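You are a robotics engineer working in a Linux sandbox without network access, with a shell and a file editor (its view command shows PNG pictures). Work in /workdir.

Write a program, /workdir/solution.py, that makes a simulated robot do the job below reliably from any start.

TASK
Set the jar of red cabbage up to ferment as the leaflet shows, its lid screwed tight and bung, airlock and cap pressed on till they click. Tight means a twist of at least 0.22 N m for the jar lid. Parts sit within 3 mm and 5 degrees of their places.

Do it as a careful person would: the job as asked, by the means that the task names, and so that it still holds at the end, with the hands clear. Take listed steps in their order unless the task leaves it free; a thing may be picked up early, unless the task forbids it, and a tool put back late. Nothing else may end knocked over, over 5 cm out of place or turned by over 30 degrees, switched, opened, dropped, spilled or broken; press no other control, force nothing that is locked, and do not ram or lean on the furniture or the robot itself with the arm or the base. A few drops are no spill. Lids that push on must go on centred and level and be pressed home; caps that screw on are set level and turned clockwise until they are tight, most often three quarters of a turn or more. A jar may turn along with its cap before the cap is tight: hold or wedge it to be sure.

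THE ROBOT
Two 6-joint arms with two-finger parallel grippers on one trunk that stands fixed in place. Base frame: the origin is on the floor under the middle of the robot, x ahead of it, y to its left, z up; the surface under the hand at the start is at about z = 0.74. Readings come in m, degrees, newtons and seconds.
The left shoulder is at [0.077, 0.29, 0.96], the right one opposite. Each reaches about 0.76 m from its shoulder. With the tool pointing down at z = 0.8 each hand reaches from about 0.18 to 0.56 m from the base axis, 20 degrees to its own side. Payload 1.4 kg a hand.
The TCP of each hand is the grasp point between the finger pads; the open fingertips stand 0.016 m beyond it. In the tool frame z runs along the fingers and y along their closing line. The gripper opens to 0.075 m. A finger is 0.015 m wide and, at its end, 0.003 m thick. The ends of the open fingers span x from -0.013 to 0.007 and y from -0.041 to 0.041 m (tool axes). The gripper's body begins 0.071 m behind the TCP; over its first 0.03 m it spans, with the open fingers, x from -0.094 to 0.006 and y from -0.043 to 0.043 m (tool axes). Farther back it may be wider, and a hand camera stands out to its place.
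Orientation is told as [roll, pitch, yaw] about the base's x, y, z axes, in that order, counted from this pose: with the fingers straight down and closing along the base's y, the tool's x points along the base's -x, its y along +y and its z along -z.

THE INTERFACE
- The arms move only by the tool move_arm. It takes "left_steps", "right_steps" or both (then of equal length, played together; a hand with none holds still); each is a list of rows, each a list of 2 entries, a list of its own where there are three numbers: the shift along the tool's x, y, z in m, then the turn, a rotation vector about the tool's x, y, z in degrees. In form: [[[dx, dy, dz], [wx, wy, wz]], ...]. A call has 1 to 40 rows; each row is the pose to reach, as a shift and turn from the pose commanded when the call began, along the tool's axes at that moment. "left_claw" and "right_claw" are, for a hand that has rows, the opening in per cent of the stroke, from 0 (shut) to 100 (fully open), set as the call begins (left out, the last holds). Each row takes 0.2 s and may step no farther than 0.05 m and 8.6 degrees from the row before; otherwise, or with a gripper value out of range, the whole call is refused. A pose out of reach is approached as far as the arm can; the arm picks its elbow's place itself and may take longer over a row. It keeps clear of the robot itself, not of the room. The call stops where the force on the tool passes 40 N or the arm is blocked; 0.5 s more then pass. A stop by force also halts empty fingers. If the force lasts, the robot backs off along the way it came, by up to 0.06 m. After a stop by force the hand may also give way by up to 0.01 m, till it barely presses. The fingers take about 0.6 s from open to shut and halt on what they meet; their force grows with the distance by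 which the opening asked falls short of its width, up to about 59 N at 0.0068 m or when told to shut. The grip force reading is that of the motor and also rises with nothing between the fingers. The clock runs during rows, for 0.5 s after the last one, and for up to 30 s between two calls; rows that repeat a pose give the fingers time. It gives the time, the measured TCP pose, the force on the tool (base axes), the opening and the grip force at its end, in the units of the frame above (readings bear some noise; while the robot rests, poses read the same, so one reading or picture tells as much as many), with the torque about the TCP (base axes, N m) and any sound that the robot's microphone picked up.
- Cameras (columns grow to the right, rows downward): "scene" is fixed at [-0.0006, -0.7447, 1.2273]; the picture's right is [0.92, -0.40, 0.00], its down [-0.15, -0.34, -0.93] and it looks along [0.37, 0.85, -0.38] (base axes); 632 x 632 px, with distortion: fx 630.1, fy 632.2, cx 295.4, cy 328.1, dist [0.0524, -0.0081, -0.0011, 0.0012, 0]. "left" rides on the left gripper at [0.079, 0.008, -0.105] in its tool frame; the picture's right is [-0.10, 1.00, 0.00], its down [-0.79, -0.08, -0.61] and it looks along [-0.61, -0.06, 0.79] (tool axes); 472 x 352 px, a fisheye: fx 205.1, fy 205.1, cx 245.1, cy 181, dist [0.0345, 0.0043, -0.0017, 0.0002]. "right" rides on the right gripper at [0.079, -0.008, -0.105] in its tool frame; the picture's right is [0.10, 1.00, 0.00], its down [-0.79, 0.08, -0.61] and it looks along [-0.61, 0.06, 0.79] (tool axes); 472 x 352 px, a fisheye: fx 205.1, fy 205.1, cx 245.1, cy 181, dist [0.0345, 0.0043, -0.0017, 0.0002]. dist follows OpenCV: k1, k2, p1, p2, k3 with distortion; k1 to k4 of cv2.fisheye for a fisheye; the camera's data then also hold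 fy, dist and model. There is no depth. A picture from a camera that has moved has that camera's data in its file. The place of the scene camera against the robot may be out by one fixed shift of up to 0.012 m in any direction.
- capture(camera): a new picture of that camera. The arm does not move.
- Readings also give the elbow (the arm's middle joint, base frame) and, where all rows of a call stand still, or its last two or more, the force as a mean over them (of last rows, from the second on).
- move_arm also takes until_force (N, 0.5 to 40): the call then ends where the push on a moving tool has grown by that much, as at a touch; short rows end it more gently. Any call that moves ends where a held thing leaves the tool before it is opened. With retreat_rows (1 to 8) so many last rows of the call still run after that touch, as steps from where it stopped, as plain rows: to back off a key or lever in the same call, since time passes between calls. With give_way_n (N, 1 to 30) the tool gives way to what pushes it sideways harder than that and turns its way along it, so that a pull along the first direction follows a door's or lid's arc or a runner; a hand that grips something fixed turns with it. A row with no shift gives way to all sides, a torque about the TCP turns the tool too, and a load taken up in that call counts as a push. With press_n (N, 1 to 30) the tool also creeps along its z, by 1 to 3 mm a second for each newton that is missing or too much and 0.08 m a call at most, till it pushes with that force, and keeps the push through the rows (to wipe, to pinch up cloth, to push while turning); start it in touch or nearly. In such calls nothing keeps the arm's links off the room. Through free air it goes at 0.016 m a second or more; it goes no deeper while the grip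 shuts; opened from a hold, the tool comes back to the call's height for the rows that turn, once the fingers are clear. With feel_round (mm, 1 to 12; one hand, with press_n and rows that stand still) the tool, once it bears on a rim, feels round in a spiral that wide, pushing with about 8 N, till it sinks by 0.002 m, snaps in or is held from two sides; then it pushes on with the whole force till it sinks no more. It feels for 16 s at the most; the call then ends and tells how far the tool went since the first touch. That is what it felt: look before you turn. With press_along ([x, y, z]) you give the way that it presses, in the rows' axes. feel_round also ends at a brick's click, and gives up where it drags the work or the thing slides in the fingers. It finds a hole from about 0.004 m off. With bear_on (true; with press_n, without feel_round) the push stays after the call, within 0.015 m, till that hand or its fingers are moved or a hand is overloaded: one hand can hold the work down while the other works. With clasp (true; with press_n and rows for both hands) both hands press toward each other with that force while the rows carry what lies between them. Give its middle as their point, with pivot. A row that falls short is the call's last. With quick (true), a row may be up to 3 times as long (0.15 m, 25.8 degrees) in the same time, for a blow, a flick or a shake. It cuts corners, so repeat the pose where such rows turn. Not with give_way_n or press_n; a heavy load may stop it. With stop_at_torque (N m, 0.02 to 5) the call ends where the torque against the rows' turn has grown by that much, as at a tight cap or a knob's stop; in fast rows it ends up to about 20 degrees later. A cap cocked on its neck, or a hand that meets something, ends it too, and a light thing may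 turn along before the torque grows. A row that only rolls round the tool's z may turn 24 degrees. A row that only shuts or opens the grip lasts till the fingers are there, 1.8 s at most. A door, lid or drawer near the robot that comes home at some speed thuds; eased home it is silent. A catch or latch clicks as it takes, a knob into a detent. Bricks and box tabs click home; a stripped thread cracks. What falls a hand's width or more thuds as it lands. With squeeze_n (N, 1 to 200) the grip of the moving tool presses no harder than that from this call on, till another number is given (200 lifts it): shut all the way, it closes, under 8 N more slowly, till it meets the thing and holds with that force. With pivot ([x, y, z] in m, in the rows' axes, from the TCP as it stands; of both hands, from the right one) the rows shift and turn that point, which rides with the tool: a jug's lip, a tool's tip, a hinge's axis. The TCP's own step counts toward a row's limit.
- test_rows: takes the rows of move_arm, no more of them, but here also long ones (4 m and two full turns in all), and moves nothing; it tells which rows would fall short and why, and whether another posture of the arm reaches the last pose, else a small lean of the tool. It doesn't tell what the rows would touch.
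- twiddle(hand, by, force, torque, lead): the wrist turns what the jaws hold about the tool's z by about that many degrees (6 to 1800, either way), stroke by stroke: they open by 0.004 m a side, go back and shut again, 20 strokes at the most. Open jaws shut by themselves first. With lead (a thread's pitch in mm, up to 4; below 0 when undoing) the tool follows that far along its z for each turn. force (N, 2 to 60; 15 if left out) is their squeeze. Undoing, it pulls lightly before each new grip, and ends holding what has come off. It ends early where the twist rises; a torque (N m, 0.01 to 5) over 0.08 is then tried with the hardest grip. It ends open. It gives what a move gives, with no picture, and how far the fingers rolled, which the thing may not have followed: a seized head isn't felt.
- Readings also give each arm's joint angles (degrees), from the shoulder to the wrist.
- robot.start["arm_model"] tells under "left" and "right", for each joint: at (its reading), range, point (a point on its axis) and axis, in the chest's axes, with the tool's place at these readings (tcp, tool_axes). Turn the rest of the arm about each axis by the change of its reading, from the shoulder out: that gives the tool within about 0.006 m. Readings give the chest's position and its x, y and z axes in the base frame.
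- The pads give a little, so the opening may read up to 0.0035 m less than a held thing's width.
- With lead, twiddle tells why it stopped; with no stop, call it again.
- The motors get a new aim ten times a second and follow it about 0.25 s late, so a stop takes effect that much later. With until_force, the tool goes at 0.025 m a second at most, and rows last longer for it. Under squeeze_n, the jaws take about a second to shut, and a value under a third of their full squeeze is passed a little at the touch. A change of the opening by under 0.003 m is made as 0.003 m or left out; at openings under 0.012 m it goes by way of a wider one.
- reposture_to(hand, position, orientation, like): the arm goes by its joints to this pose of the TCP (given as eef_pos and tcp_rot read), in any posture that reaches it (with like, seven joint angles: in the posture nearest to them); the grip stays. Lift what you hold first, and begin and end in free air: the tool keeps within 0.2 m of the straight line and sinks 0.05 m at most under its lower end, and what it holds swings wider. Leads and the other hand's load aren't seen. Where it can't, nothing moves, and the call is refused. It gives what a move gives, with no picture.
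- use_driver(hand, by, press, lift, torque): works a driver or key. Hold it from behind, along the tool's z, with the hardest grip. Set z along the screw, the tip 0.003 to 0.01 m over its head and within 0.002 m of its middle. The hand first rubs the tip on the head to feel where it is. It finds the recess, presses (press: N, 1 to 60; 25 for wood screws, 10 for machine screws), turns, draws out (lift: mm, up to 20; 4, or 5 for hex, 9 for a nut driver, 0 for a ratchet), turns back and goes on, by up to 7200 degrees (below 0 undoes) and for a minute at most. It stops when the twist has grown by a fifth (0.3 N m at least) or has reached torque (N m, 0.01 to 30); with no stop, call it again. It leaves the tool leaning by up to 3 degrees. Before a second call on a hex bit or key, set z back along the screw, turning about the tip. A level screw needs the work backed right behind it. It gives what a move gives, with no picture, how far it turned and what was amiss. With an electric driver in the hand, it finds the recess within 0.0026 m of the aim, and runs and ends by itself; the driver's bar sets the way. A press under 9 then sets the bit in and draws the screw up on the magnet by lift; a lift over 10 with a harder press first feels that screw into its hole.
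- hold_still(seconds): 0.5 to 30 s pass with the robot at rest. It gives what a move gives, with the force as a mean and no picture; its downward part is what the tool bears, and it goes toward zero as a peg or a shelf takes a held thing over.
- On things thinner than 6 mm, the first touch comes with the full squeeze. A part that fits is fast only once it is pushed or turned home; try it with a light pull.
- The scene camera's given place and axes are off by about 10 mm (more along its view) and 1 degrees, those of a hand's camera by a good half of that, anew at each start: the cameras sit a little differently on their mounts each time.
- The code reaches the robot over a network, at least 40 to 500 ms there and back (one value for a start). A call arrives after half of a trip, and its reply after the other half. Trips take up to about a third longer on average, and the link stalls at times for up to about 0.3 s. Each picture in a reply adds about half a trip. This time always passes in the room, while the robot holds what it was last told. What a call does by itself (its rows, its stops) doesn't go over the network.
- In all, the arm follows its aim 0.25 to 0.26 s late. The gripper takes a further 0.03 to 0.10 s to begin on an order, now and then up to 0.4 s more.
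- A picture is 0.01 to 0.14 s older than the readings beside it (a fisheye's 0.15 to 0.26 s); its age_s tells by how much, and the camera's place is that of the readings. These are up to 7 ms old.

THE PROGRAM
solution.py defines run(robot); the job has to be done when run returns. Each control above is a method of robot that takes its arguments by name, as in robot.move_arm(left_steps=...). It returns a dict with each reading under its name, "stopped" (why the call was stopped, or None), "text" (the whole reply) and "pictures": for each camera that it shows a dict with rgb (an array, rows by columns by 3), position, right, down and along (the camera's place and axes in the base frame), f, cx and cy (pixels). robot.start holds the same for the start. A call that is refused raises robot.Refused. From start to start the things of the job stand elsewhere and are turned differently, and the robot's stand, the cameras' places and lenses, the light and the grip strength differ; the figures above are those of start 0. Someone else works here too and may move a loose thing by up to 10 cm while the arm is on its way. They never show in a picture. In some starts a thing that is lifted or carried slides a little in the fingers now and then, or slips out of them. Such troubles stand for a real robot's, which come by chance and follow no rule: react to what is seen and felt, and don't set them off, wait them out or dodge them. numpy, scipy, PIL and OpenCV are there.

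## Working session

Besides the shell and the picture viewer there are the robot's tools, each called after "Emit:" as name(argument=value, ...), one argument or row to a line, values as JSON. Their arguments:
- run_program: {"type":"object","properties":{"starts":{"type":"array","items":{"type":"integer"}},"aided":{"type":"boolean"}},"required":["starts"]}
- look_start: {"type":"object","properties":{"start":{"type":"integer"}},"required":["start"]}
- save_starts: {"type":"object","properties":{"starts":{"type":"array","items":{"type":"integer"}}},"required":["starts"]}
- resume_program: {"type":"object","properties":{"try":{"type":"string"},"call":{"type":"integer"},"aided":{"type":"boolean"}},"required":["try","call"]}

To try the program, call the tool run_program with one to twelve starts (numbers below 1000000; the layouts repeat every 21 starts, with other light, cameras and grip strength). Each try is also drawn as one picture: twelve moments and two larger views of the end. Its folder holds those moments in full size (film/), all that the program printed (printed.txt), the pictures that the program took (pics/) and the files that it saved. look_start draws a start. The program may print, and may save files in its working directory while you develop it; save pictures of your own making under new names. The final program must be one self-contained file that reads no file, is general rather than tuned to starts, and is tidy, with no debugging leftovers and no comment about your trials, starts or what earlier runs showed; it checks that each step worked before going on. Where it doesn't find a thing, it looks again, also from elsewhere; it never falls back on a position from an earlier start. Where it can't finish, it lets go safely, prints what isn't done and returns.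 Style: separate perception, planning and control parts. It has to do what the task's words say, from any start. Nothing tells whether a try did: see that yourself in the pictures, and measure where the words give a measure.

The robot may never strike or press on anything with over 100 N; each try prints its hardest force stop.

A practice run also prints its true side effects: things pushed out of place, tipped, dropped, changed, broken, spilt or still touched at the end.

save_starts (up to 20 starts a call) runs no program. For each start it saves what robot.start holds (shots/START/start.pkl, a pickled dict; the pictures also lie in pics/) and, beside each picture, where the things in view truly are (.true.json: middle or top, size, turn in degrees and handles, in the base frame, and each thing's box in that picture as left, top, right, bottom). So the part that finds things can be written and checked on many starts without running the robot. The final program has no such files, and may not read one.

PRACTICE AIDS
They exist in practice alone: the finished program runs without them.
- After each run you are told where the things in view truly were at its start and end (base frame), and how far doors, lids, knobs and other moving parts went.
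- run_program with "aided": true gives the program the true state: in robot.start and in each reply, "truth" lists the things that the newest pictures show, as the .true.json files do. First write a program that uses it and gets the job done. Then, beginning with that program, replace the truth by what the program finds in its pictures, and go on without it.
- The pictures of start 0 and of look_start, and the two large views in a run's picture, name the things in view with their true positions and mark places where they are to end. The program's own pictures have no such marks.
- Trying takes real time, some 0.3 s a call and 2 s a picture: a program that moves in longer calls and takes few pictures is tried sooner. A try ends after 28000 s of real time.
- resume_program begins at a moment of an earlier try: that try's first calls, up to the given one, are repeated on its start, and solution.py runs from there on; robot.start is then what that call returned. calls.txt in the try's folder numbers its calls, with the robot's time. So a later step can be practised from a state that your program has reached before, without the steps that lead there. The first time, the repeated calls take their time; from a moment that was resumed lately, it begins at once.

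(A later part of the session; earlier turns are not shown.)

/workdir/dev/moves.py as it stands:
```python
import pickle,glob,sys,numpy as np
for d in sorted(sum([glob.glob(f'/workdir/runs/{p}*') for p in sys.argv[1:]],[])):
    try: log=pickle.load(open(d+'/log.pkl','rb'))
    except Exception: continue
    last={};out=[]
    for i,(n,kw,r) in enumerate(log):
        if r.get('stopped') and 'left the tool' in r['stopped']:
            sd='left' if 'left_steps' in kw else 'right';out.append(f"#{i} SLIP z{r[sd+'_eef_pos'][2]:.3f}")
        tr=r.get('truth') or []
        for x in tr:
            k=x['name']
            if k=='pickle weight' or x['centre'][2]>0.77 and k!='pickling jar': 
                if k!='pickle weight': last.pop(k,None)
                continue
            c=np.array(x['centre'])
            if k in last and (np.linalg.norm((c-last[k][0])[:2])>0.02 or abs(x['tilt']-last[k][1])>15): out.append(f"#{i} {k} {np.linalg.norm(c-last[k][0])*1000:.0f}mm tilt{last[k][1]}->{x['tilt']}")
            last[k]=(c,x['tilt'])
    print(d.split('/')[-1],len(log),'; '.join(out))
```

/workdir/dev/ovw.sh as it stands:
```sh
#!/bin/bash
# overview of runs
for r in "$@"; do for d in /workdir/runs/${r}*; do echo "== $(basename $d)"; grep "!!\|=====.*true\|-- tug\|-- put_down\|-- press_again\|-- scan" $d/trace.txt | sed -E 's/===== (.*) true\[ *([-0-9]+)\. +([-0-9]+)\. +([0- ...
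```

Emit:
run_program(
  starts=[57,58,60,61,62,43,44,46,47,48,52,54],
  aided=true,
)

```text
start 57: the program ran to its end; ended at 465 s after 281 calls; force stops 0; side effects: none; picture: runs/034_start57/film.png
truly, at the start (base frame, m): pickling jar middle [0.515, 0.226, 0.815], turned 26.0 degrees; pressing grid middle [0.287, 0.354, 0.763], turned 179.0 degrees; pickle weight middle [0.381, 0.312, 0.748], turned 147.0 degrees; pickle weight middle [0.569, 0.409, 0.748], turned 168.0 degrees; airlock float middle [0.48, 0.066, 0.758], turned 93.0 degrees; jar lid middle [0.412, 0.48, 0.756], turned 64.0 degrees; rubber bung middle [0.613, 0.034, 0.755], turned -33.0 degrees; airlock middle [0.369, 0.066, 0.757], turned -171.0 degrees; airlock cap middle [0.254, -0.028, 0.748], turned 178.0 degrees; airlock stand middle [0.475, -0.03, 0.752], turned -90.0 degrees
truly, at the end (base frame, m): pickling jar middle [0.515, 0.226, 0.815], turned 24.0 degrees; pressing grid middle [0.516, 0.226, 0.863], turned 117.0 degrees; pickle weight middle [0.516, 0.227, 0.852], turned 160.0 degrees; pickle weight middle [0.516, 0.227, 0.868], turned 149.0 degrees; airlock float middle [0.48, 0.066, 0.758], turned 93.0 degrees; jar lid middle [0.515, 0.226, 0.895], turned 22.0 degrees; rubber bung middle [0.613, 0.034, 0.755], turned -33.0 degrees; airlock middle [0.369, 0.066, 0.757], turned -171.0 degrees; airlock cap middle [0.254, -0.028, 0.748], turned 178.0 degrees
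Fitting the bung: no clear way for the left arm.
Fitting the bung: no clear way for the left arm.
Fitting the bung: no clear way for the left arm.
Fitting the bung: no clear way for the left arm.
Fitting the bung: no clear way for the left arm.
Fitting the bung: no clear way for the left arm.
Fitting the bung: no clear way for the left arm.
GAVE UP the bung could not be fitted

start 58: the program ran to its end; ended at 796 s after 533 calls; force stops 0; side effects: none; picture: runs/034_start58/film.png
truly, at the start (base frame, m): pickling jar middle [0.601, 0.1, 0.815], turned 16.0 degrees; pressing grid middle [0.379, 0.208, 0.763], turned 168.0 degrees; pickle weight middle [0.687, 0.511, 0.748], turned -106.0 degrees; pickle weight middle [0.579, 0.341, 0.748], turned -52.0 degrees; airlock float middle [0.419, -0.006, 0.758], turned 147.0 degrees; jar lid middle [0.435, 0.438, 0.756], turned 13.0 degrees; rubber bung middle [0.5, 0.265, 0.755], turned -5.0 degrees; airlock middle [0.533, -0.273, 0.757], turned 105.0 degrees; airlock cap middle [0.351, 0.038, 0.748], turned -109.0 degrees; airlock stand middle [0.575, -0.08, 0.752], turned -90.0 degrees
truly, at the end (base frame, m): pickling jar middle [0.599, 0.1, 0.815], turned 11.0 degrees; pressing grid middle [0.599, 0.098, 0.863], turned 163.0 degrees; airlock float middle [0.598, 0.1, 0.956], turned 176.0 degrees; jar lid middle [0.599, 0.1, 0.895], turned -32.0 degrees; rubber bung middle [0.599, 0.1, 0.912], turned -26.0 degrees; airlock middle [0.599, 0.1, 0.945], turned -146.0 degrees; airlock cap middle [0.599, 0.1, 0.98], turned -89.0 degrees

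start 60: the program ran to its end; ended at 714 s after 480 calls; force stops 0; side effects: none; picture: runs/034_start60/film.png
truly, at the start (base frame, m): pickling jar middle [0.502, 0.114, 0.815], turned -101.0 degrees; pressing grid middle [0.582, 0.401, 0.763], turned 177.0 degrees; pickle weight middle [0.486, 0.344, 0.748], turned 108.0 degrees; pickle weight middle [0.314, 0.362, 0.748], turned 2.0 degrees; airlock float middle [0.425, -0.122, 0.758], turned 170.0 degrees; jar lid middle [0.382, 0.463, 0.756], turned -92.0 degrees; rubber bung middle [0.624, 0.033, 0.755], turned -44.0 degrees; airlock middle [0.48, -0.198, 0.757], turned 146.0 degrees; airlock cap middle [0.441, -0.027, 0.748], turned 42.0 degrees
truly, at the end (base frame, m): pickling jar middle [0.502, 0.116, 0.815], turned -104.0 degrees; pressing grid middle [0.503, 0.117, 0.863], turned 145.0 degrees; pickle weight middle [0.503, 0.117, 0.852], turned 81.0 degrees; pickle weight middle [0.504, 0.116, 0.868], turned -48.0 degrees; airlock float middle [0.503, 0.116, 0.956], turned -160.0 degrees; jar lid middle [0.502, 0.116, 0.895], turned -145.0 degrees; rubber bung middle [0.502, 0.116, 0.912], turned -73.0 degrees; airlock middle [0.502, 0.116, 0.945], turned -140.0 degrees; airlock cap middle [0.502, 0.116, 0.98], turned 62.0 degrees

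start 61: the program ran to its end; ended at 1179 s after 787 calls; force stops 0; side effects: none; picture: runs/034_start61/film.png
truly, at the start (base frame, m): pickling jar middle [0.508, 0.087, 0.815], turned -97.0 degrees; pressing grid middle [0.417, 0.279, 0.763], turned 68.0 degrees; pickle weight middle [0.541, 0.284, 0.748], turned 121.0 degrees; pickle weight middle [0.636, 0.434, 0.748], turned 112.0 degrees; airlock float middle [0.415, -0.219, 0.758], turned 127.0 degrees; jar lid middle [0.408, 0.499, 0.756], turned -10.0 degrees; rubber bung middle [0.349, 0.151, 0.755], turned 17.0 degrees; airlock middle [0.375, -0.139, 0.757], turned 113.0 degrees; airlock cap middle [0.48, -0.036, 0.748], turned -131.0 degrees; airlock stand middle [0.525, -0.13, 0.752], turned -90.0 degrees
truly, at the end (base frame, m): pickling jar middle [0.509, 0.089, 0.815], turned -112.0 degrees; airlock float middle [0.51, 0.088, 0.956], turned 144.0 degrees; jar lid middle [0.509, 0.089, 0.895], turned -80.0 degrees; rubber bung middle [0.509, 0.089, 0.912], turned 19.0 degrees; airlock middle [0.509, 0.089, 0.945], turned -146.0 degrees
Fitting the cap: the cap didn't click.
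Fitting the cap: the cap didn't click.
Fitting the cap: the cap didn't click.
Fitting the cap: the cap didn't click.
Fitting the cap: the cap didn't click.

start 62: the program ran to its end; ended at 512 s after 261 calls; force stops 0; side effects: pj weight broken; picture: runs/034_start62/film.png
truly, at the start (base frame, m): pickling jar middle [0.391, 0.002, 0.815], turned 71.0 degrees; pressing grid middle [0.493, 0.173, 0.763], turned 122.0 degrees; pickle weight middle [0.212, 0.096, 0.748], turned -161.0 degrees; pickle weight middle [0.196, 0.227, 0.748], turned -180.0 degrees; airlock float middle [0.604, -0.12, 0.758], turned 93.0 degrees; jar lid middle [0.147, 0.514, 0.756], turned -136.0 degrees; rubber bung middle [0.388, 0.193, 0.755], turned 102.0 degrees; airlock middle [0.497, -0.106, 0.757], turned -51.0 degrees; airlock cap middle [0.551, 0.099, 0.748], turned 0.0 degrees; leaflet middle [0.542, 0.405, 0.873], turned -56.0 degrees
truly, at the end (base frame, m): pickling jar middle [0.391, 0.002, 0.815], turned 71.0 degrees; pressing grid middle [0.394, -0.002, 0.863], turned 94.0 degrees; pickle weight middle [0.395, -0.003, 0.852], turned -70.0 degrees; pickle weight middle [-12.374, 4.104, -59.992], turned -135.0 degrees; airlock float middle [0.604, -0.12, 0.758], turned 93.0 degrees; jar lid middle [0.147, 0.514, 0.756], turned -136.0 degrees; rubber bung middle [0.388, 0.193, 0.755], turned 102.0 degrees; airlock middle [0.497, -0.106, 0.757], turned -51.0 degrees; airlock cap middle [0.551, 0.099, 0.748], turned 0.0 degrees; leaflet middle [0.542, 0.405, 0.873], turned -56.0 degrees
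Fitting the weight 2: the weight 2 isn't where it was.
Fitting the weight 2: the weight 2 can't be found.
Fitting the weight 2: the weight 2 can't be found.
Fitting the weight 2: the weight 2 can't be found.
Fitting the weight 2: the weight 2 can't be found.
Fitting the weight 2: the weight 2 can't be found.
Fitting the weight 2: the weight 2 can't be found.
GAVE UP the weight 2 could not be fitted

start 43: the program ran to its end; ended at 794 s after 524 calls; force stops 0; side effects: none; picture: runs/034_start43/film.png
truly, at the start (base frame, m): pickling jar middle [0.519, 0.081, 0.815], turned 148.0 degrees; pressing grid middle [0.459, -0.084, 0.763], turned -57.0 degrees; pickle weight middle [0.677, -0.023, 0.748], turned 45.0 degrees; pickle weight middle [0.565, 0.232, 0.748], turned -61.0 degrees; airlock float middle [0.509, -0.193, 0.758], turned 45.0 degrees; jar lid middle [0.73, 0.321, 0.756], turned -73.0 degrees; rubber bung middle [0.274, -0.048, 0.755], turned 47.0 degrees; airlock middle [0.464, -0.254, 0.757], turned -158.0 degrees; airlock cap middle [0.285, -0.234, 0.748], turned -170.0 degrees; cactus middle [0.354, -0.68, 0.82], turned 179.0 degrees; airlock stand middle [0.385, -0.216, 0.752], turned -135.0 degrees
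truly, at the end (base frame, m): pickling jar middle [0.519, 0.081, 0.815], turned 147.0 degrees; pressing grid middle [0.521, 0.08, 0.863], turned -43.0 degrees; pickle weight middle [0.521, 0.081, 0.868], turned 16.0 degrees; pickle weight middle [0.521, 0.08, 0.852], turned -78.0 degrees; airlock float middle [0.522, 0.08, 0.956], turned 72.0 degrees; jar lid middle [0.519, 0.081, 0.895], turned -101.0 degrees; rubber bung middle [0.519, 0.081, 0.912], turned 82.0 degrees; airlock middle [0.519, 0.081, 0.945], turned 168.0 degrees; airlock cap middle [0.519, 0.081, 0.98], turned -135.0 degrees; cactus middle [0.354, -0.68, 0.82], turned 179.0 degrees; airlock stand middle [0.385, -0.216, 0.752], turned -135.0 degrees
Fitting the weight 2: the weight 2 isn't where it was.
Fitting the weight 2: the weight 2 isn't where it was.

start 44: the program ran to its end; ended at 1017 s after 737 calls; force stops 0; side effects: none; picture: runs/034_start44/film.png
truly, at the start (base frame, m): pickling jar middle [0.576, 0.021, 0.815], turned 118.0 degrees; pressing grid middle [0.401, 0.294, 0.763], turned 165.0 degrees; pickle weight middle [0.414, -0.046, 0.748], turned -150.0 degrees; pickle weight middle [0.529, 0.333, 0.748], turned 67.0 degrees; airlock float middle [0.422, -0.165, 0.758], turned 132.0 degrees; jar lid middle [0.421, 0.54, 0.756], turned -12.0 degrees; rubber bung middle [0.316, -0.176, 0.755], turned -66.0 degrees; airlock middle [0.512, 0.225, 0.757], turned 66.0 degrees; airlock cap middle [0.382, -0.287, 0.748], turned 167.0 degrees; airlock stand middle [0.525, -0.13, 0.752], turned -90.0 degrees
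truly, at the end (base frame, m): pickling jar middle [0.575, 0.021, 0.815], turned 117.0 degrees; pressing grid middle [0.576, 0.02, 0.863], turned 134.0 degrees; pickle weight middle [0.575, 0.021, 0.852], turned -131.0 degrees; pickle weight middle [0.576, 0.02, 0.868], turned 45.0 degrees; airlock float middle [0.576, 0.019, 0.956], turned 152.0 degrees; jar lid middle [0.575, 0.021, 0.895], turned -73.0 degrees; rubber bung middle [0.575, 0.021, 0.912], turned -25.0 degrees; airlock middle [0.575, 0.021, 0.945], turned 147.0 degrees; airlock cap middle [0.575, 0.021, 0.98], turned 138.0 degrees
Fitting the cap: the fingers missed the cap.
Fitting the cap: the cap has fallen off the jar.

start 46: the program ran to its end; ended at 1063 s after 582 calls; force stops 0; side effects: none; picture: runs/034_start46/film.png
truly, at the start (base frame, m): pickling jar middle [0.597, 0.005, 0.815], turned -107.0 degrees; pressing grid middle [0.647, 0.186, 0.763], turned 78.0 degrees; pickle weight middle [0.406, -0.041, 0.748], turned -121.0 degrees; pickle weight middle [0.53, 0.291, 0.748], turned -138.0 degrees; airlock float middle [0.49, -0.25, 0.758], turned -178.0 degrees; jar lid middle [0.396, 0.342, 0.756], turned -19.0 degrees; rubber bung middle [0.522, -0.127, 0.755], turned 59.0 degrees; airlock middle [0.584, -0.394, 0.757], turned -68.0 degrees; airlock cap middle [0.372, -0.315, 0.748], turned -153.0 degrees; airlock stand middle [0.575, -0.23, 0.752], turned -90.0 degrees
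truly, at the end (base frame, m): pickling jar middle [0.595, 0.005, 0.815], turned -113.0 degrees; pressing grid middle [0.597, 0.005, 0.863], turned 53.0 degrees; pickle weight middle [0.596, 0.005, 0.852], turned -141.0 degrees; airlock float middle [0.594, 0.005, 0.956], turned -148.0 degrees; jar lid middle [0.595, 0.005, 0.895], turned -53.0 degrees; rubber bung middle [0.595, 0.005, 0.912], turned 71.0 degrees; airlock middle [0.595, 0.005, 0.945], turned -150.0 degrees; airlock cap middle [0.595, 0.005, 0.98], turned -94.0 degrees

start 47: the program ran to its end; ended at 821 s after 515 calls; force stops 0; side effects: none; picture: runs/034_start47/film.png
truly, at the start (base frame, m): pickling jar middle [0.554, 0.067, 0.815], turned -150.0 degrees; pressing grid middle [0.43, 0.221, 0.763], turned -107.0 degrees; pickle weight middle [0.578, 0.206, 0.748], turned -27.0 degrees; pickle weight middle [0.395, 0.098, 0.748], turned -40.0 degrees; airlock float middle [0.456, -0.154, 0.758], turned -88.0 degrees; jar lid middle [0.526, 0.43, 0.756], turned -150.0 degrees; rubber bung middle [0.481, -0.315, 0.755], turned 139.0 degrees; airlock middle [0.629, -0.088, 0.757], turned -40.0 degrees; airlock cap middle [0.422, -0.018, 0.748], turned -106.0 degrees; airlock stand middle [0.575, -0.13, 0.752], turned -90.0 degrees
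truly, at the end (base frame, m): pickling jar middle [0.554, 0.066, 0.815], turned -150.0 degrees; pressing grid middle [0.554, 0.066, 0.863], turned -125.0 degrees; pickle weight middle [0.554, 0.066, 0.868], turned -42.0 degrees; pickle weight middle [0.553, 0.066, 0.852], turned -36.0 degrees; airlock float middle [0.554, 0.065, 0.956], turned -73.0 degrees; jar lid middle [0.554, 0.066, 0.895], turned 164.0 degrees; rubber bung middle [0.554, 0.066, 0.912], turned 177.0 degrees; airlock middle [0.554, 0.066, 0.945], turned -152.0 degrees; airlock cap middle [0.554, 0.066, 0.98], turned -90.0 degrees

start 48: the program ran to its end; ended at 345 s after 231 calls; force stops 0; side effects: pj weight broken; picture: runs/034_start48/film.png
truly, at the start (base frame, m): pickling jar middle [0.518, -0.192, 0.815], turned -92.0 degrees; pressing grid middle [0.649, 0.401, 0.763], turned 160.0 degrees; pickle weight middle [0.45, 0.094, 0.748], turned -146.0 degrees; pickle weight middle [0.54, 0.199, 0.748], turned -46.0 degrees; airlock float middle [0.63, 0.004, 0.758], turned -166.0 degrees; jar lid middle [0.499, 0.345, 0.756], turned -67.0 degrees; rubber bung middle [0.421, -0.329, 0.755], turned 20.0 degrees; airlock middle [0.454, -0.044, 0.757], turned 110.0 degrees; airlock cap middle [0.53, -0.008, 0.748], turned 152.0 degrees; airlock stand middle [0.625, -0.18, 0.752], turned -90.0 degrees
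truly, at the end (base frame, m): pickling jar middle [0.518, -0.192, 0.815], turned -92.0 degrees; pressing grid middle [0.518, -0.192, 0.863], turned 130.0 degrees; pickle weight middle [0.519, -0.192, 0.852], turned 179.0 degrees; pickle weight middle [-5.65, 11.85, -59.992], turned -176.0 degrees; airlock float middle [0.63, 0.004, 0.758], turned -166.0 degrees; jar lid middle [0.499, 0.345, 0.756], turned -67.0 degrees; rubber bung middle [0.421, -0.329, 0.755], turned 20.0 degrees; airlock middle [0.454, -0.044, 0.757], turned 110.0 degrees; airlock cap middle [0.53, -0.008, 0.748], turned 152.0 degrees
Fitting the weight 2: the weight 2 can't be fitted as it was held.
Fitting the weight 2: the weight 2 can't be fitted as it was held.
Fitting the weight 2: the weight 2 can't be fitted as it was held.
Fitting the weight 2: the weight 2 can't be fitted as it was held.
Fitting the weight 2: the weight 2 isn't where it was.
Fitting the weight 2: the weight 2 can't be found.
Fitting the weight 2: the weight 2 can't be found.
GAVE UP the weight 2 could not be fitted

start 52: the program ran to its end; ended at 789 s after 552 calls; force stops 0; side effects: none; picture: runs/034_start52/film.png
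truly, at the start (base frame, m): pickling jar middle [0.535, -0.02, 0.815], turned -90.0 degrees; pressing grid middle [0.434, 0.218, 0.763], turned 111.0 degrees; pickle weight middle [0.392, -0.056, 0.748], turned 147.0 degrees; pickle weight middle [0.539, 0.138, 0.748], turned 32.0 degrees; airlock float middle [0.508, -0.119, 0.758], turned -62.0 degrees; jar lid middle [0.474, 0.363, 0.756], turned 16.0 degrees; rubber bung middle [0.496, -0.241, 0.755], turned -103.0 degrees; airlock middle [0.536, -0.345, 0.757], turned -98.0 degrees; airlock cap middle [0.567, -0.116, 0.748], turned 1.0 degrees; airlock stand middle [0.575, -0.23, 0.752], turned -90.0 degrees
truly, at the end (base frame, m): pickling jar middle [0.531, -0.021, 0.815], turned -103.0 degrees; pressing grid middle [0.532, -0.021, 0.863], turned 72.0 degrees; pickle weight middle [0.532, -0.021, 0.852], turned 133.0 degrees; pickle weight middle [0.531, -0.02, 0.868], turned 9.0 degrees; airlock float middle [0.53, -0.021, 0.956], turned -72.0 degrees; jar lid middle [0.531, -0.021, 0.895], turned -41.0 degrees; rubber bung middle [0.531, -0.021, 0.912], turned -76.0 degrees; airlock middle [0.531, -0.021, 0.945], turned -148.0 degrees; airlock cap middle [0.531, -0.021, 0.98], turned -54.0 degrees
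solution.py:495: RuntimeWarning: Mean of empty slice.
  heights = edges.points[:, 2] - edges.points[:, 2].mean()
  ret = ret.dtype.type(ret / rcount)
  ret = _var(a, axis=axis, dtype=dtype, out=out, ddof=ddof,
  arrmean = um.true_divide(arrmean, div, out=arrmean,
  ret = ret.dtype.type(ret / rcount)

start 54: the program ran to its end; ended at 784 s after 537 calls; force stops 0; side effects: none; picture: runs/034_start54/film.png
truly, at the start (base frame, m): pickling jar middle [0.512, 0.078, 0.815], turned 105.0 degrees; pressing grid middle [0.434, 0.31, 0.763], turned 11.0 degrees; pickle weight middle [0.453, 0.2, 0.748], turned -101.0 degrees; pickle weight middle [0.624, 0.454, 0.748], turned 35.0 degrees; airlock float middle [0.457, -0.214, 0.758], turned -101.0 degrees; jar lid middle [0.48, 0.49, 0.756], turned 174.0 degrees; rubber bung middle [0.369, 0.072, 0.755], turned 146.0 degrees; airlock middle [0.645, -0.011, 0.757], turned 97.0 degrees; airlock cap middle [0.447, -0.079, 0.748], turned 27.0 degrees; airlock stand middle [0.575, -0.13, 0.752], turned -90.0 degrees
truly, at the end (base frame, m): pickling jar middle [0.511, 0.078, 0.815], turned 104.0 degrees; pressing grid middle [0.511, 0.075, 0.863], turned -15.0 degrees; pickle weight middle [0.511, 0.075, 0.852], turned -68.0 degrees; pickle weight middle [0.511, 0.075, 0.868], turned -11.0 degrees; airlock float middle [0.511, 0.078, 0.956], turned -77.0 degrees; jar lid middle [0.511, 0.078, 0.895], turned 118.0 degrees; rubber bung middle [0.511, 0.078, 0.912], turned 141.0 degrees; airlock middle [0.511, 0.078, 0.945], turned -141.0 degrees; airlock cap middle [0.511, 0.078, 0.98], turned 42.0 degrees
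Fitting the airlock: the airlock isn't where it was.
```

```bash
cd /workdir && bash dev/ovw.sh 034; python3 dev/moves.py 034
```

```text
== 034_start43
grid(1,0,123,0) weight 1(0,-2,112,0) !! the weight 2 isn't where it was. -- scan -- tug weight 2 !! the weight 2 isn't where it was. -- scan weight 2(2,0,128,0) lid(0,0,155,0) bung(0,0,172,0) airlock(0,0,205,0) float(3,-1,216,0) cap(0,0,240,0) 
== 034_start44
grid(1,1,123,0) weight 1(0,1,112,0) weight 2(0,-1,128,0) lid(0,0,155,0) bung(0,0,172,0) airlock(0,0,205,0) float(1,-2,216,0) -- press_again cap !! the fingers missed the cap. -- scan !! the cap has fallen off the jar. -- scan -- put_down cap cap(0,0,240,0) 
== 034_start46
grid(2,0,123,0) weight 1(-1,-3,112,0) weight 2(2,1,128,0) lid(0,0,155,0) bung(0,0,172,0) -- press_again airlock airlock(0,0,205,0) float(0,0,216,0) cap(0,0,240,0) 
== 034_start47
grid(1,0,123,0) weight 1(0,0,112,0) weight 2(1,0,128,0) lid(0,0,155,0) bung(0,0,172,0) -- put_down airlock airlock(0,0,205,0) float(0,0,216,0) cap(0,0,240,0) 
== 034_start48
grid(1,-1,123,0) weight 1(1,0,112,0) -- put_down weight 2 !! the weight 2 can't be fitted as it was held. -- put_down weight 2 !! the weight 2 can't be fitted as it was held. -- put_down weight 2 !! the weight 2 can't be fitted as it was held. -- put_down weight 2 !! the weight 2 can't be fitted as it was held. -- put_down weight 2 !! the weight 2 isn't where it was. -- scan !! the weight 2 can't be found. -- scan !! the weight 2 can't be found. !! GAVE UP the weight 2 could not be fitted 
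== 034_start52
grid(2,0,123,0) weight 1(3,0,112,0) weight 2(0,1,128,0) lid(0,0,155,0) bung(0,0,172,0) -- press_again airlock airlock(0,0,205,0) float(0,0,216,0) -- put_down cap cap(0,0,240,0) 
== 034_start54
grid(0,0,123,0) weight 1(0,3,112,0) weight 2(-1,-4,128,0) lid(0,0,155,0) bung(0,0,172,0) !! the airlock isn't where it was. -- scan -- put_down airlock airlock(0,0,205,0) float(0,0,216,0) cap(0,0,240,0) 
== 034_start57
grid(1,0,123,0) weight 1(2,1,112,0) weight 2(0,0,128,0) lid(0,0,155,0) !! no clear way for the left arm. !! no clear way for the left arm. !! no clear way for the left arm. !! no clear way for the left arm. !! no clear way for the left arm. !! no clear way for the left arm. !! no clear way for the left arm. !! GAVE UP the bung could not be fitted 
== 034_start58
grid(1,0,123,0) weight 1(0,-1,112,0) weight 2(0,-1,128,0) lid(0,0,155,0) bung(0,0,172,0) -- press_again airlock airlock(0,0,205,0) float(0,0,216,0) cap(0,0,240,0) 
== 034_start60
grid(1,1,123,0) weight 1(1,0,112,0) weight 2(0,0,128,0) lid(0,0,155,0) bung(0,0,172,0) airlock(0,0,205,0) float(1,0,216,0) cap(0,0,240,0) 
== 034_start61
grid(1,0,123,0) weight 1(-1,1,112,0) weight 2(1,-1,128,0) lid(0,0,155,0) bung(0,0,172,0) airlock(0,0,205,0) float(0,-1,216,0) -- press_again cap !! the cap didn't click. -- scan -- press_again cap !! the cap didn't click. -- scan -- press_again cap !! the cap didn't click. -- scan -- press_again cap !! the cap didn't click. -- scan -- press_again cap !! the cap didn't click. -- scan -- press_again cap ===== cap true[-443. -264. -686.] tilt180 est[  0.7  -0.2 239.8] tilt0.0 err[443.7 263.8 925.8] 
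== 034_start62
grid(1,0,123,0) weight 1(4,-5,112,0) -- put_down weight 2 !! the weight 2 isn't where it was. -- scan !! the weight 2 can't be found. -- scan !! the weight 2 can't be found. -- scan !! the weight 2 can't be found. -- scan !! the weight 2 can't be found. -- scan !! the weight 2 can't be found. -- scan !! the weight 2 can't be found. !! GAVE UP the weight 2 could not be fitted 
034_start43 525 
034_start44 738 
034_start46 583 
034_start47 516 
034_start48 232 
034_start52 553 
034_start54 538 
034_start57 282 
034_start58 534 
034_start60 481 
034_start61 788 #617 airlock cap 595mm tilt90->102; #618 airlock cap 275mm tilt102->180
034_start62 262 
```

```bash
cd /workdir && awk '/===== weight 2/,/can.t be found/' runs/034_start48/trace.txt | cut -c1-230 | head -130
```

```text
===== weight 2
-- grasp weight 2 left
#96 t145 move r n20 d[ 234.4 -241.4 -293. ]  -> p[ 223.1 -497.3 1059.7] F[-0.  -0.4 -0.3] M[-0.01, -0.02, -0.02] w59.8 g0  
#97 t148 move l n14 d[276.7  88.4 -41.2] {'left_claw': 93.33} -> p[534.8 195.8 802.9] F[-0.8 -0.1  0.6] M[0.0, 0.02, -0.04] w69.8 g0  
#98 capture left
   seen l.cab:44/79 l.jar:38/38 l.grid:7/58 l.w1:20/20 l.w2:175/176 l.lid:85/91 l.float:57/63 l.cap:55/87
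#99 t150 move l n5 d[18.1  1.9 15.7]  -> p[535.4 197.8 778.8] F[-1.2  0.2  0.8] M[0.04, 0.02, 0.03] w69.8 g0  
#100 capture left
   seen l.cab:51/79 l.jar:32/40 l.grid:0/38 l.w1:16/17 l.w2:71/179 l.lid:72/93 l.float:56/67 l.cap:66/89
#101 t152 move l n4 d[9.4 0.5 7.5]  -> p[535.5 197.5 767.3] F[-0.6 -0.1  0.8] M[0.02, -0.02, -0.02] w69.8 g0  
#102 t154 move l n3 d[0. 0. 0.] {'squeeze_n': 30, 'left_claw': 0.0} -> p[535.7 197.  767.5] F[-0.3  0.1  0.9] M[-0.01, 0.07, -0.03] w52.8 g28  
#103 t156 move l n6 d[-29.6  -1.  -23. ]  -> p[533.  197.7 800.7] F[ 0.8  0.4 -2.1] M[-0.04, 0.0, 0.01] w52.8 g28  
#104 capture left
   seen l.cab:50/82 l.jar:35/41 l.grid:4/42 l.w1:18/19 l.w2:66/148 l.lid:84/99 l.float:56/63 l.cap:55/87
   held weight 2 true[ 19. 392.  40.] tilt1 est[ 23.5 394.6  40.8] tilt0.9 err[4.5 2.6 0.8] inhand [ 1.6 -0.1  8.4] sd [1.  0.2 1.8]
-- bring weight 2
-- put_down weight 2
#105 t157 move l n4 d[-5.7 -0.  -1.6]  -> p[535.8 196.9 806.5] F[ 0.  -0.2 -1.7] M[0.02, -0.01, -0.01] w52.8 g28  
#106 capture left
   seen l.cab:54/81 l.jar:33/33 l.grid:22/74 l.w1:32/36 l.w2:80/146 l.lid:73/84 l.float:54/61 l.cap:50/83 l.airlock:11/25
   held weight 2 true[ 21. 390.  47.] tilt1 est[ 25.3 392.5  46.9] tilt0.6 err[ 4.3  2.5 -0.1] inhand [ 1.8 -0.1  8. ] sd [0.9 0.1 1.6]
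#107 t159 move l n5 d[25.8  1.1 21.9]  -> p[536.6 197.5 773.4] F[-0.9  0.  -0.1] M[0.03, 0.02, -0.01] w52.8 g27  
#108 t160 move l n3 d[4.3 0.2 4. ]  -> p[537.2 197.2 768.7] F[-0.3  0.1  0.3] M[0.0, 0.01, 0.02] w52.8 g27  
#109 t162 move l n2 d[0. 0. 0.] {'left_claw': 80.0} -> p[539.8 197.1 770.3] F[-0.4  0.2  0.4] M[0.01, -0.01, 0.0] w59.8 g0  
#110 t163 move l n6 d[-31.8   0.2 -23.1]  -> p[541.8 196.6 808.3] F[ 0.7 -0.2 -1. ] M[-0.03, -0.05, 0.02] w59.8 g0  
#111 capture left
   seen l.cab:49/82 l.jar:40/40 l.grid:12/65 l.w1:30/37 l.w2:160/176 l.lid:66/79 l.float:58/61 l.cap:55/85 l.airlock:7/21
!! Fitting the weight 2: the weight 2 can't be fitted as it was held.
-- recover
#112 t165 move l n3 d[-1.7 -0.   1. ]  -> p[543.8 196.3 809.9] F[-0.3  0.  -0.7] M[0.0, -0.02, -0.01] w59.8 g0  
#113 t166 move r n3 d[-0.2 -0.9  0.2]  -> p[ 222.3 -497.1 1060. ] F[-0.1  0.1 -0.4] M[0.02, -0.03, 0.0] w59.8 g0  
-- grasp weight 2 left
#114 t168 move l n4 d[ 6.8 -0.9 -1.8] {'left_claw': 93.33} -> p[537.3 197.1 804.6] F[ 0.7 -0.2 -0.7] M[0.0, -0.01, 0.01] w69.8 g0  
#115 capture left
   seen l.cab:42/72 l.jar:37/37 l.grid:9/41 l.w1:17/18 l.w2:168/175 l.lid:83/93 l.float:58/64 l.cap:57/87
#116 t170 move l n5 d[19.1 -0.6 16.2]  -> p[538.5 196.9 780.8] F[-1.1  0.5  1.1] M[-0.03, 0.0, -0.01] w69.8 g0  
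#117 capture left
   seen l.cab:46/77 l.jar:30/38 l.grid:0/36 l.w1:15/17 l.w2:97/178 l.lid:66/94 l.float:53/66 l.cap:61/91
#118 t171 move l n4 d[10.9 -0.3  8. ]  -> p[538.8 197.  768.9] F[-0.6  0.   0.5] M[0.01, -0.02, 0.01] w69.8 g0  
#119 t172 move l n3 d[ 1.1 -0.5  0.4]  -> p[538.2 196.6 766.5] F[-1.   0.1  0.7] M[0.0, 0.02, 0.0] w69.8 g0  
#120 t174 move l n3 d[0. 0. 0.] {'squeeze_n': 30, 'left_claw': 0.0} -> p[538.5 196.3 766.6] F[-0.3 -0.2  0.2] M[0.03, 0.03, -0.02] w52.2 g28  
#121 t176 move l n6 d[-29.5  -0.3 -22.4]  -> p[535.6 195.2 801. ] F[ 0.6 -0.2 -1.9] M[0.0, -0.05, -0.03] w52.2 g27  
#122 capture left
   seen l.cab:49/74 l.jar:36/37 l.grid:5/49 l.w1:19/19 l.w2:69/149 l.lid:82/93 l.float:56/63 l.cap:55/87
   held weight 2 true[ 20. 391.  41.] tilt1 est[ 25.4 392.8  41.9] tilt0.8 err[5.4 1.8 0.9] inhand [ 1.7 -0.   7.4] sd [1.  0.2 1.8]
-- bring weight 2
-- put_down weight 2
#123 t178 move l n4 d[-4.8  0.8 -1.3]  -> p[537.6 196.8 804.7] F[-0.2 -0.4 -1.4] M[0.02, 0.02, 0.02] w52.2 g27  
#124 capture left
   seen l.cab:52/82 l.jar:34/36 l.grid:16/76 l.w1:32/35 l.w2:73/149 l.lid:66/79 l.float:57/61 l.cap:60/83 l.airlock:11/23
   held weight 2 true[ 21. 390.  45.] tilt1 est[ 26.9 392.5  45.5] tilt0.5 err[5.9 2.5 0.5] inhand [ 1.9 -0.   7. ] sd [0.9 0.1 1.6]
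#125 t180 move l n5 d[25.3  1.3 21.6]  -> p[539.2 196.4 772.4] F[-0.7  0.2  0.2] M[0.01, -0.02, -0.02] w52.2 g27  
#126 t181 move l n3 d[4.4 0.6 3.8]  -> p[539.4 198.  767.2] F[-0.3 -0.1  0.1] M[-0.01, 0.01, -0.02] w52.2 g28  
#127 t182 move l n2 d[0. 0. 0.] {'left_claw': 80.0} -> p[539.5 197.8 767.1] F[-1.1 -0.1  0.4] M[0.01, 0.07, 0.01] w60.2 g0  
#128 t184 move l n6 d[-28.6  -0.  -23.7]  -> p[541.4 197.6 804.7] F[ 0.3  0.  -1.1] M[-0.02, -0.04, -0.01] w60.2 g0  
#129 capture left
   seen l.cab:50/86 l.jar:40/40 l.grid:11/67 l.w1:31/36 l.w2:161/175 l.lid:64/79 l.float:57/61 l.cap:57/85 l.airlock:9/21
!! Fitting the weight 2: the weight 2 can't be fitted as it was held.
-- recover
#130 t185 move l n3 d[-1.6  0.1  1.1]  -> p[543.3 197.1 805.9] F[-0.8  0.   0.4] M[-0.03, -0.01, 0.0] w60.2 g0  
#131 t187 move l n7 d[-40.   -0.1 -30.4]  -> p[542.2 197.  855.5] F[-0.2 -0.  -0.6] M[0.0, -0.03, 0.03] w60.2 g0  
#132 t188 move r n3 d[ 0.6 -0.6 -0.2]  -> p[ 222.6 -496.6 1060. ] F[ 0.4 -0.6  0.5] M[0.01, 0.01, -0.02] w59.8 g0  
-- grasp weight 2 left
#133 t191 move l n11 d[42.8 -4.8 32.3] {'left_claw': 93.33} -> p[542.4 192.8 803.8] F[-1.4  0.8  0.9] M[0.04, 0.01, -0.01] w70.1 g0  
#134 capture left
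   seen l.w2:157/174 l.lid:148/198 l.float:71/79
#135 t193 move l n5 d[21.6  2.7 14.8]  -> p[538.8 193.5 776.5] F[-1.2  0.6  0.9] M[-0.02, 0.02, 0.02] w70.1 g0  
#136 capture left
   seen l.w2:103/178 l.lid:140/205 l.float:67/80
#137 t195 move l n4 d[ 9.9 -0.1  7.3]  -> p[538.7 192.4 765.4] F[-0.2  0.2  0.7] M[0.0, 0.01, -0.01] w70.1 g0  
#138 t197 move l n3 d[0. 0. 0.] {'squeeze_n': 30, 'left_claw': 0.0} -> p[538.1 192.4 764.1] F[-0.   0.2  0.3] M[-0.03, 0.01, 0.0] w53.1 g27  
#139 t199 move l n6 d[-28.   -1.  -23.2]  -> p[536.  193.  798.8] F[ 0.3  0.3 -1.9] M[-0.02, -0.03, 0.01] w53.1 g27  
#140 capture left
   seen l.w2:65/148 l.lid:144/196 l.float:73/78
   held weight 2 true[ 21. 391.  42.] tilt1 est[ 26.3 395.   42.3] tilt1.6 err[5.3 4.  0.3] inhand [ 0.2 -0.2  8.3] sd [1.1 0.2 1.9]
-- bring weight 2
-- put_down weight 2
#141 t202 move l n11 d[-7.2  4.8 -1.6]  -> p[535.4 199.7 803.4] F[ 1.   0.1 -1.2] M[0.01, 0.01, 0.0] w53.1 g27  
#142 capture left
   seen l.cab:44/78 l.jar:32/36 l.grid:18/70 l.w1:32/35 l.w2:67/149 l.lid:75/87 l.float:56/60 l.cap:58/83 l.airlock:14/26
   held weight 2 true[ 20. 393.  45.] tilt2 est[ 25.7 394.8  45. ] tilt0.1 err[5.7 1.8 0. ] inhand [ 0.5 -0.2  7.8] sd [0.9 0.2 1.7]
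#143 t204 move l n5 d[24.3  0.3 22.7]  -> p[537.5 197.8 772.1] F[-1.2  0.2  0.1] M[0.03, 0.02, -0.01] w53.1 g28  
#144 t205 move l n3 d[4.4 0.6 4.2]  -> p[538.3 197.4 766.9] F[-0.2  0.2 -0.1] M[-0.01, 0.02, 0.01] w53.1 g27  
#145 t206 move l n2 d[0. 0. 0.] {'left_claw': 80.0} -> p[539.1 197.  767.7] F[ 0.4  0.2 -0.2] M[0.02, 0.01, 0.01] w60.2 g0  
#146 t208 move l n6 d[-30.1  -1.1 -23.6]  -> p[540.5 196.1 804.7] F[ 0.1  0.4 -1.2] M[-0.03, 0.03, 0.01] w60.2 g0  
#147 capture left
   seen l.cab:51/82 l.jar:32/33 l.grid:16/66 l.w1:32/36 l.w2:161/176 l.lid:65/79 l.float:56/61 l.cap:55/85 l.airlock:6/18
!! Fitting the weight 2: the weight 2 can't be fitted as it was held.
-- recover
#148 t209 move l n3 d[-2.1 -0.2  1.1]  -> p[542.2 196.2 807.2] F[ 1.   0.  -0.2] M[-0.02, 0.02, 0.02] w60.2 g0  
#149 t211 move l n7 d[-40.4   0.1 -30.7]  -> p[541.4 195.9 856.8] F[-0.1  0.3 -0.6] M[-0.02, -0.02, 0.02] w60.2 g0  
#150 t213 move r n3 d[ 0.4  0.7 -0.1]  -> p[ 222.6 -496.  1060.3] F[-0.2  0.1 -0.8] M[-0.01, 0.0, 0.0] w59.8 g0  
-- grasp weight 2 left
#151 t216 move l n13 d[44.2 -5.4 33.8] {'left_claw': 93.33} -> p[542.5 190.9 802.9] F[-1.2  1.   0.4] M[-0.03, 0.01, 0.0] w70.1 g0  
#152 capture left
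   seen l.w2:170/174 l.lid:141/194
#153 t218 move l n5 d[20.5  4.5 17.1]  -> p[539.6 194.2 775.9] F[-0.3  0.5  0.6] M[0.02, 0.01, -0.03] w70.1 g0  
#154 capture left
   seen l.w2:148/178 l.lid:121/197
#155 t219 move l n4 d[9.6 1.2 7.7]  -> p[539.8 194.  764.1] F[-0.2 -0.2  0.7] M[-0.02, 0.02, 0.01] w70.1 g0  
#156 t221 move l n3 d[0. 0. 0.] {'squeeze_n': 30, 'left_claw': 0.0} -> p[539.8 194.5 763.9] F[-0.5  0.3  1.3] M[-0.01, 0.03, 0.0] w52.5 g27  
#157 t223 move l n6 d[-29.4  -1.3 -23.2]  -> p[537.6 196.  797.8] F[ 0.3 -0.2 -1.4] M[0.02, -0.01, 0.03] w52.5 g27  
#158 capture left
   seen l.w2:75/147 l.lid:138/195
   held weight 2 true[ 21. 392.  41.] tilt0 est[ 26.2 397.1  41.7] tilt0.2 err[5.2 5.1 0.7] inhand [ 2.2 -0.2  7.9] sd [1.  0.2 1.9]
-- bring weight 2
#159 t227 move l n17 d[  44.  -213.2 -324.4]  -> p[ 462.6 -143.8  975.3] F[-0.7  0.4 -1.7] M[0.01, -0.03, 0.01] w52.5 g27  
#160 capture left
   seen l.cab:36/133 l.jar:7/48 l.grid:142/198 l.w1:99/107 l.w2:76/146 l.bung:53/53
   held weight 2 true[-51.  54. 212.] tilt2 est[-48.6  54.2 214.1] tilt0.9 err[2.4 0.2 2.1] inhand [ 2.5 -0.1  7.6] sd [0.9 0.1 1.6]
-- put_down weight 2
#161 t231 move l n16 d[259.9 283.5 -61.8]  -> p[538.  199.9 806.1] F[ 1.6 -0.4 -1.8] M[0.01, 0.01, 0.0] w52.5 g27  
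#162 capture left
   seen l.cab:50/82 l.jar:39/39 l.grid:14/70 l.w1:33/36 l.w2:83/150 l.lid:74/85 l.float:55/60 l.cap:56/83 l.airlock:15/25
   held weight 2 true[ 22. 395.  46.] tilt1 est[ 25.8 396.9  46.7] tilt0.7 err[3.8 1.9 0.7] inhand [ 2.7 -0.1  7.2] sd [0.8 0.1 1.5]
#163 t233 move l n5 d[26.  -0.1 21.9]  -> p[538.8 196.2 773.5] F[-0.1  0.1  0.3] M[-0.03, 0.01, 0.0] w52.5 g27  
#164 t234 move l n3 d[4.7 1.3 3.8]  -> p[539.1 197.7 767.1] F[-1.1  0.   0.4] M[-0.03, 0.0, 0.0] w52.5 g27  
#165 t236 move l n2 d[0. 0. 0.] {'left_claw': 80.0} -> p[541.1 197.4 768.6] F[-0.4  0.3  0.1] M[-0.02, 0.0, -0.01] w59.5 g0  
#166 t237 move l n6 d[-31.3  -0.6 -22.2]  -> p[544.  197.1 808.1] F[ 0.8 -0.1 -1.7] M[-0.04, -0.04, 0.02] w59.5 g0  
#167 capture left
   seen l.cab:46/78 l.jar:34/37 l.grid:16/64 l.w1:29/36 l.w2:161/175 l.lid:54/75 l.float:59/63 l.cap:56/85 l.airlock:5/17
!! Fitting the weight 2: the weight 2 can't be fitted as it was held.
-- recover
#168 t239 move l n3 d[-2.9  0.1  0.9]  -> p[545.8 196.6 809.3] F[-0.5  0.4  0.4] M[-0.03, 0.02, -0.03] w59.5 g0  
#169 t240 move r n3 d[ 0.   0.3 -0.7]  -> p[ 222.1 -495.7 1061.1] F[-0.1 -0.2 -0.3] M[0.0, 0.02, -0.01] w59.8 g0  
-- grasp weight 2 left
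#170 t246 move l n18 d[ 5.7 -1.1  5.2] {'left_claw': 93.33} -> p[547.4 195.2 803.2] F[-2.3  0.7 -0.2] M[-0.01, -0.01, 0.0] w69.4 g0  
#171 capture left
   seen l.cab:26/87 l.jar:50/66 l.grid:26/58 l.w1:16/18 l.w2:116/150 l.lid:71/73 l.cap:79/79 l.airlock:62/70
#172 t248 move l n5 d[10.7 -1.9 26.6]  -> p[542.4 195.7 774.2] F[-0.3 -0.   0.7] M[-0.01, 0.0, -0.04] w69.4 g0  
```

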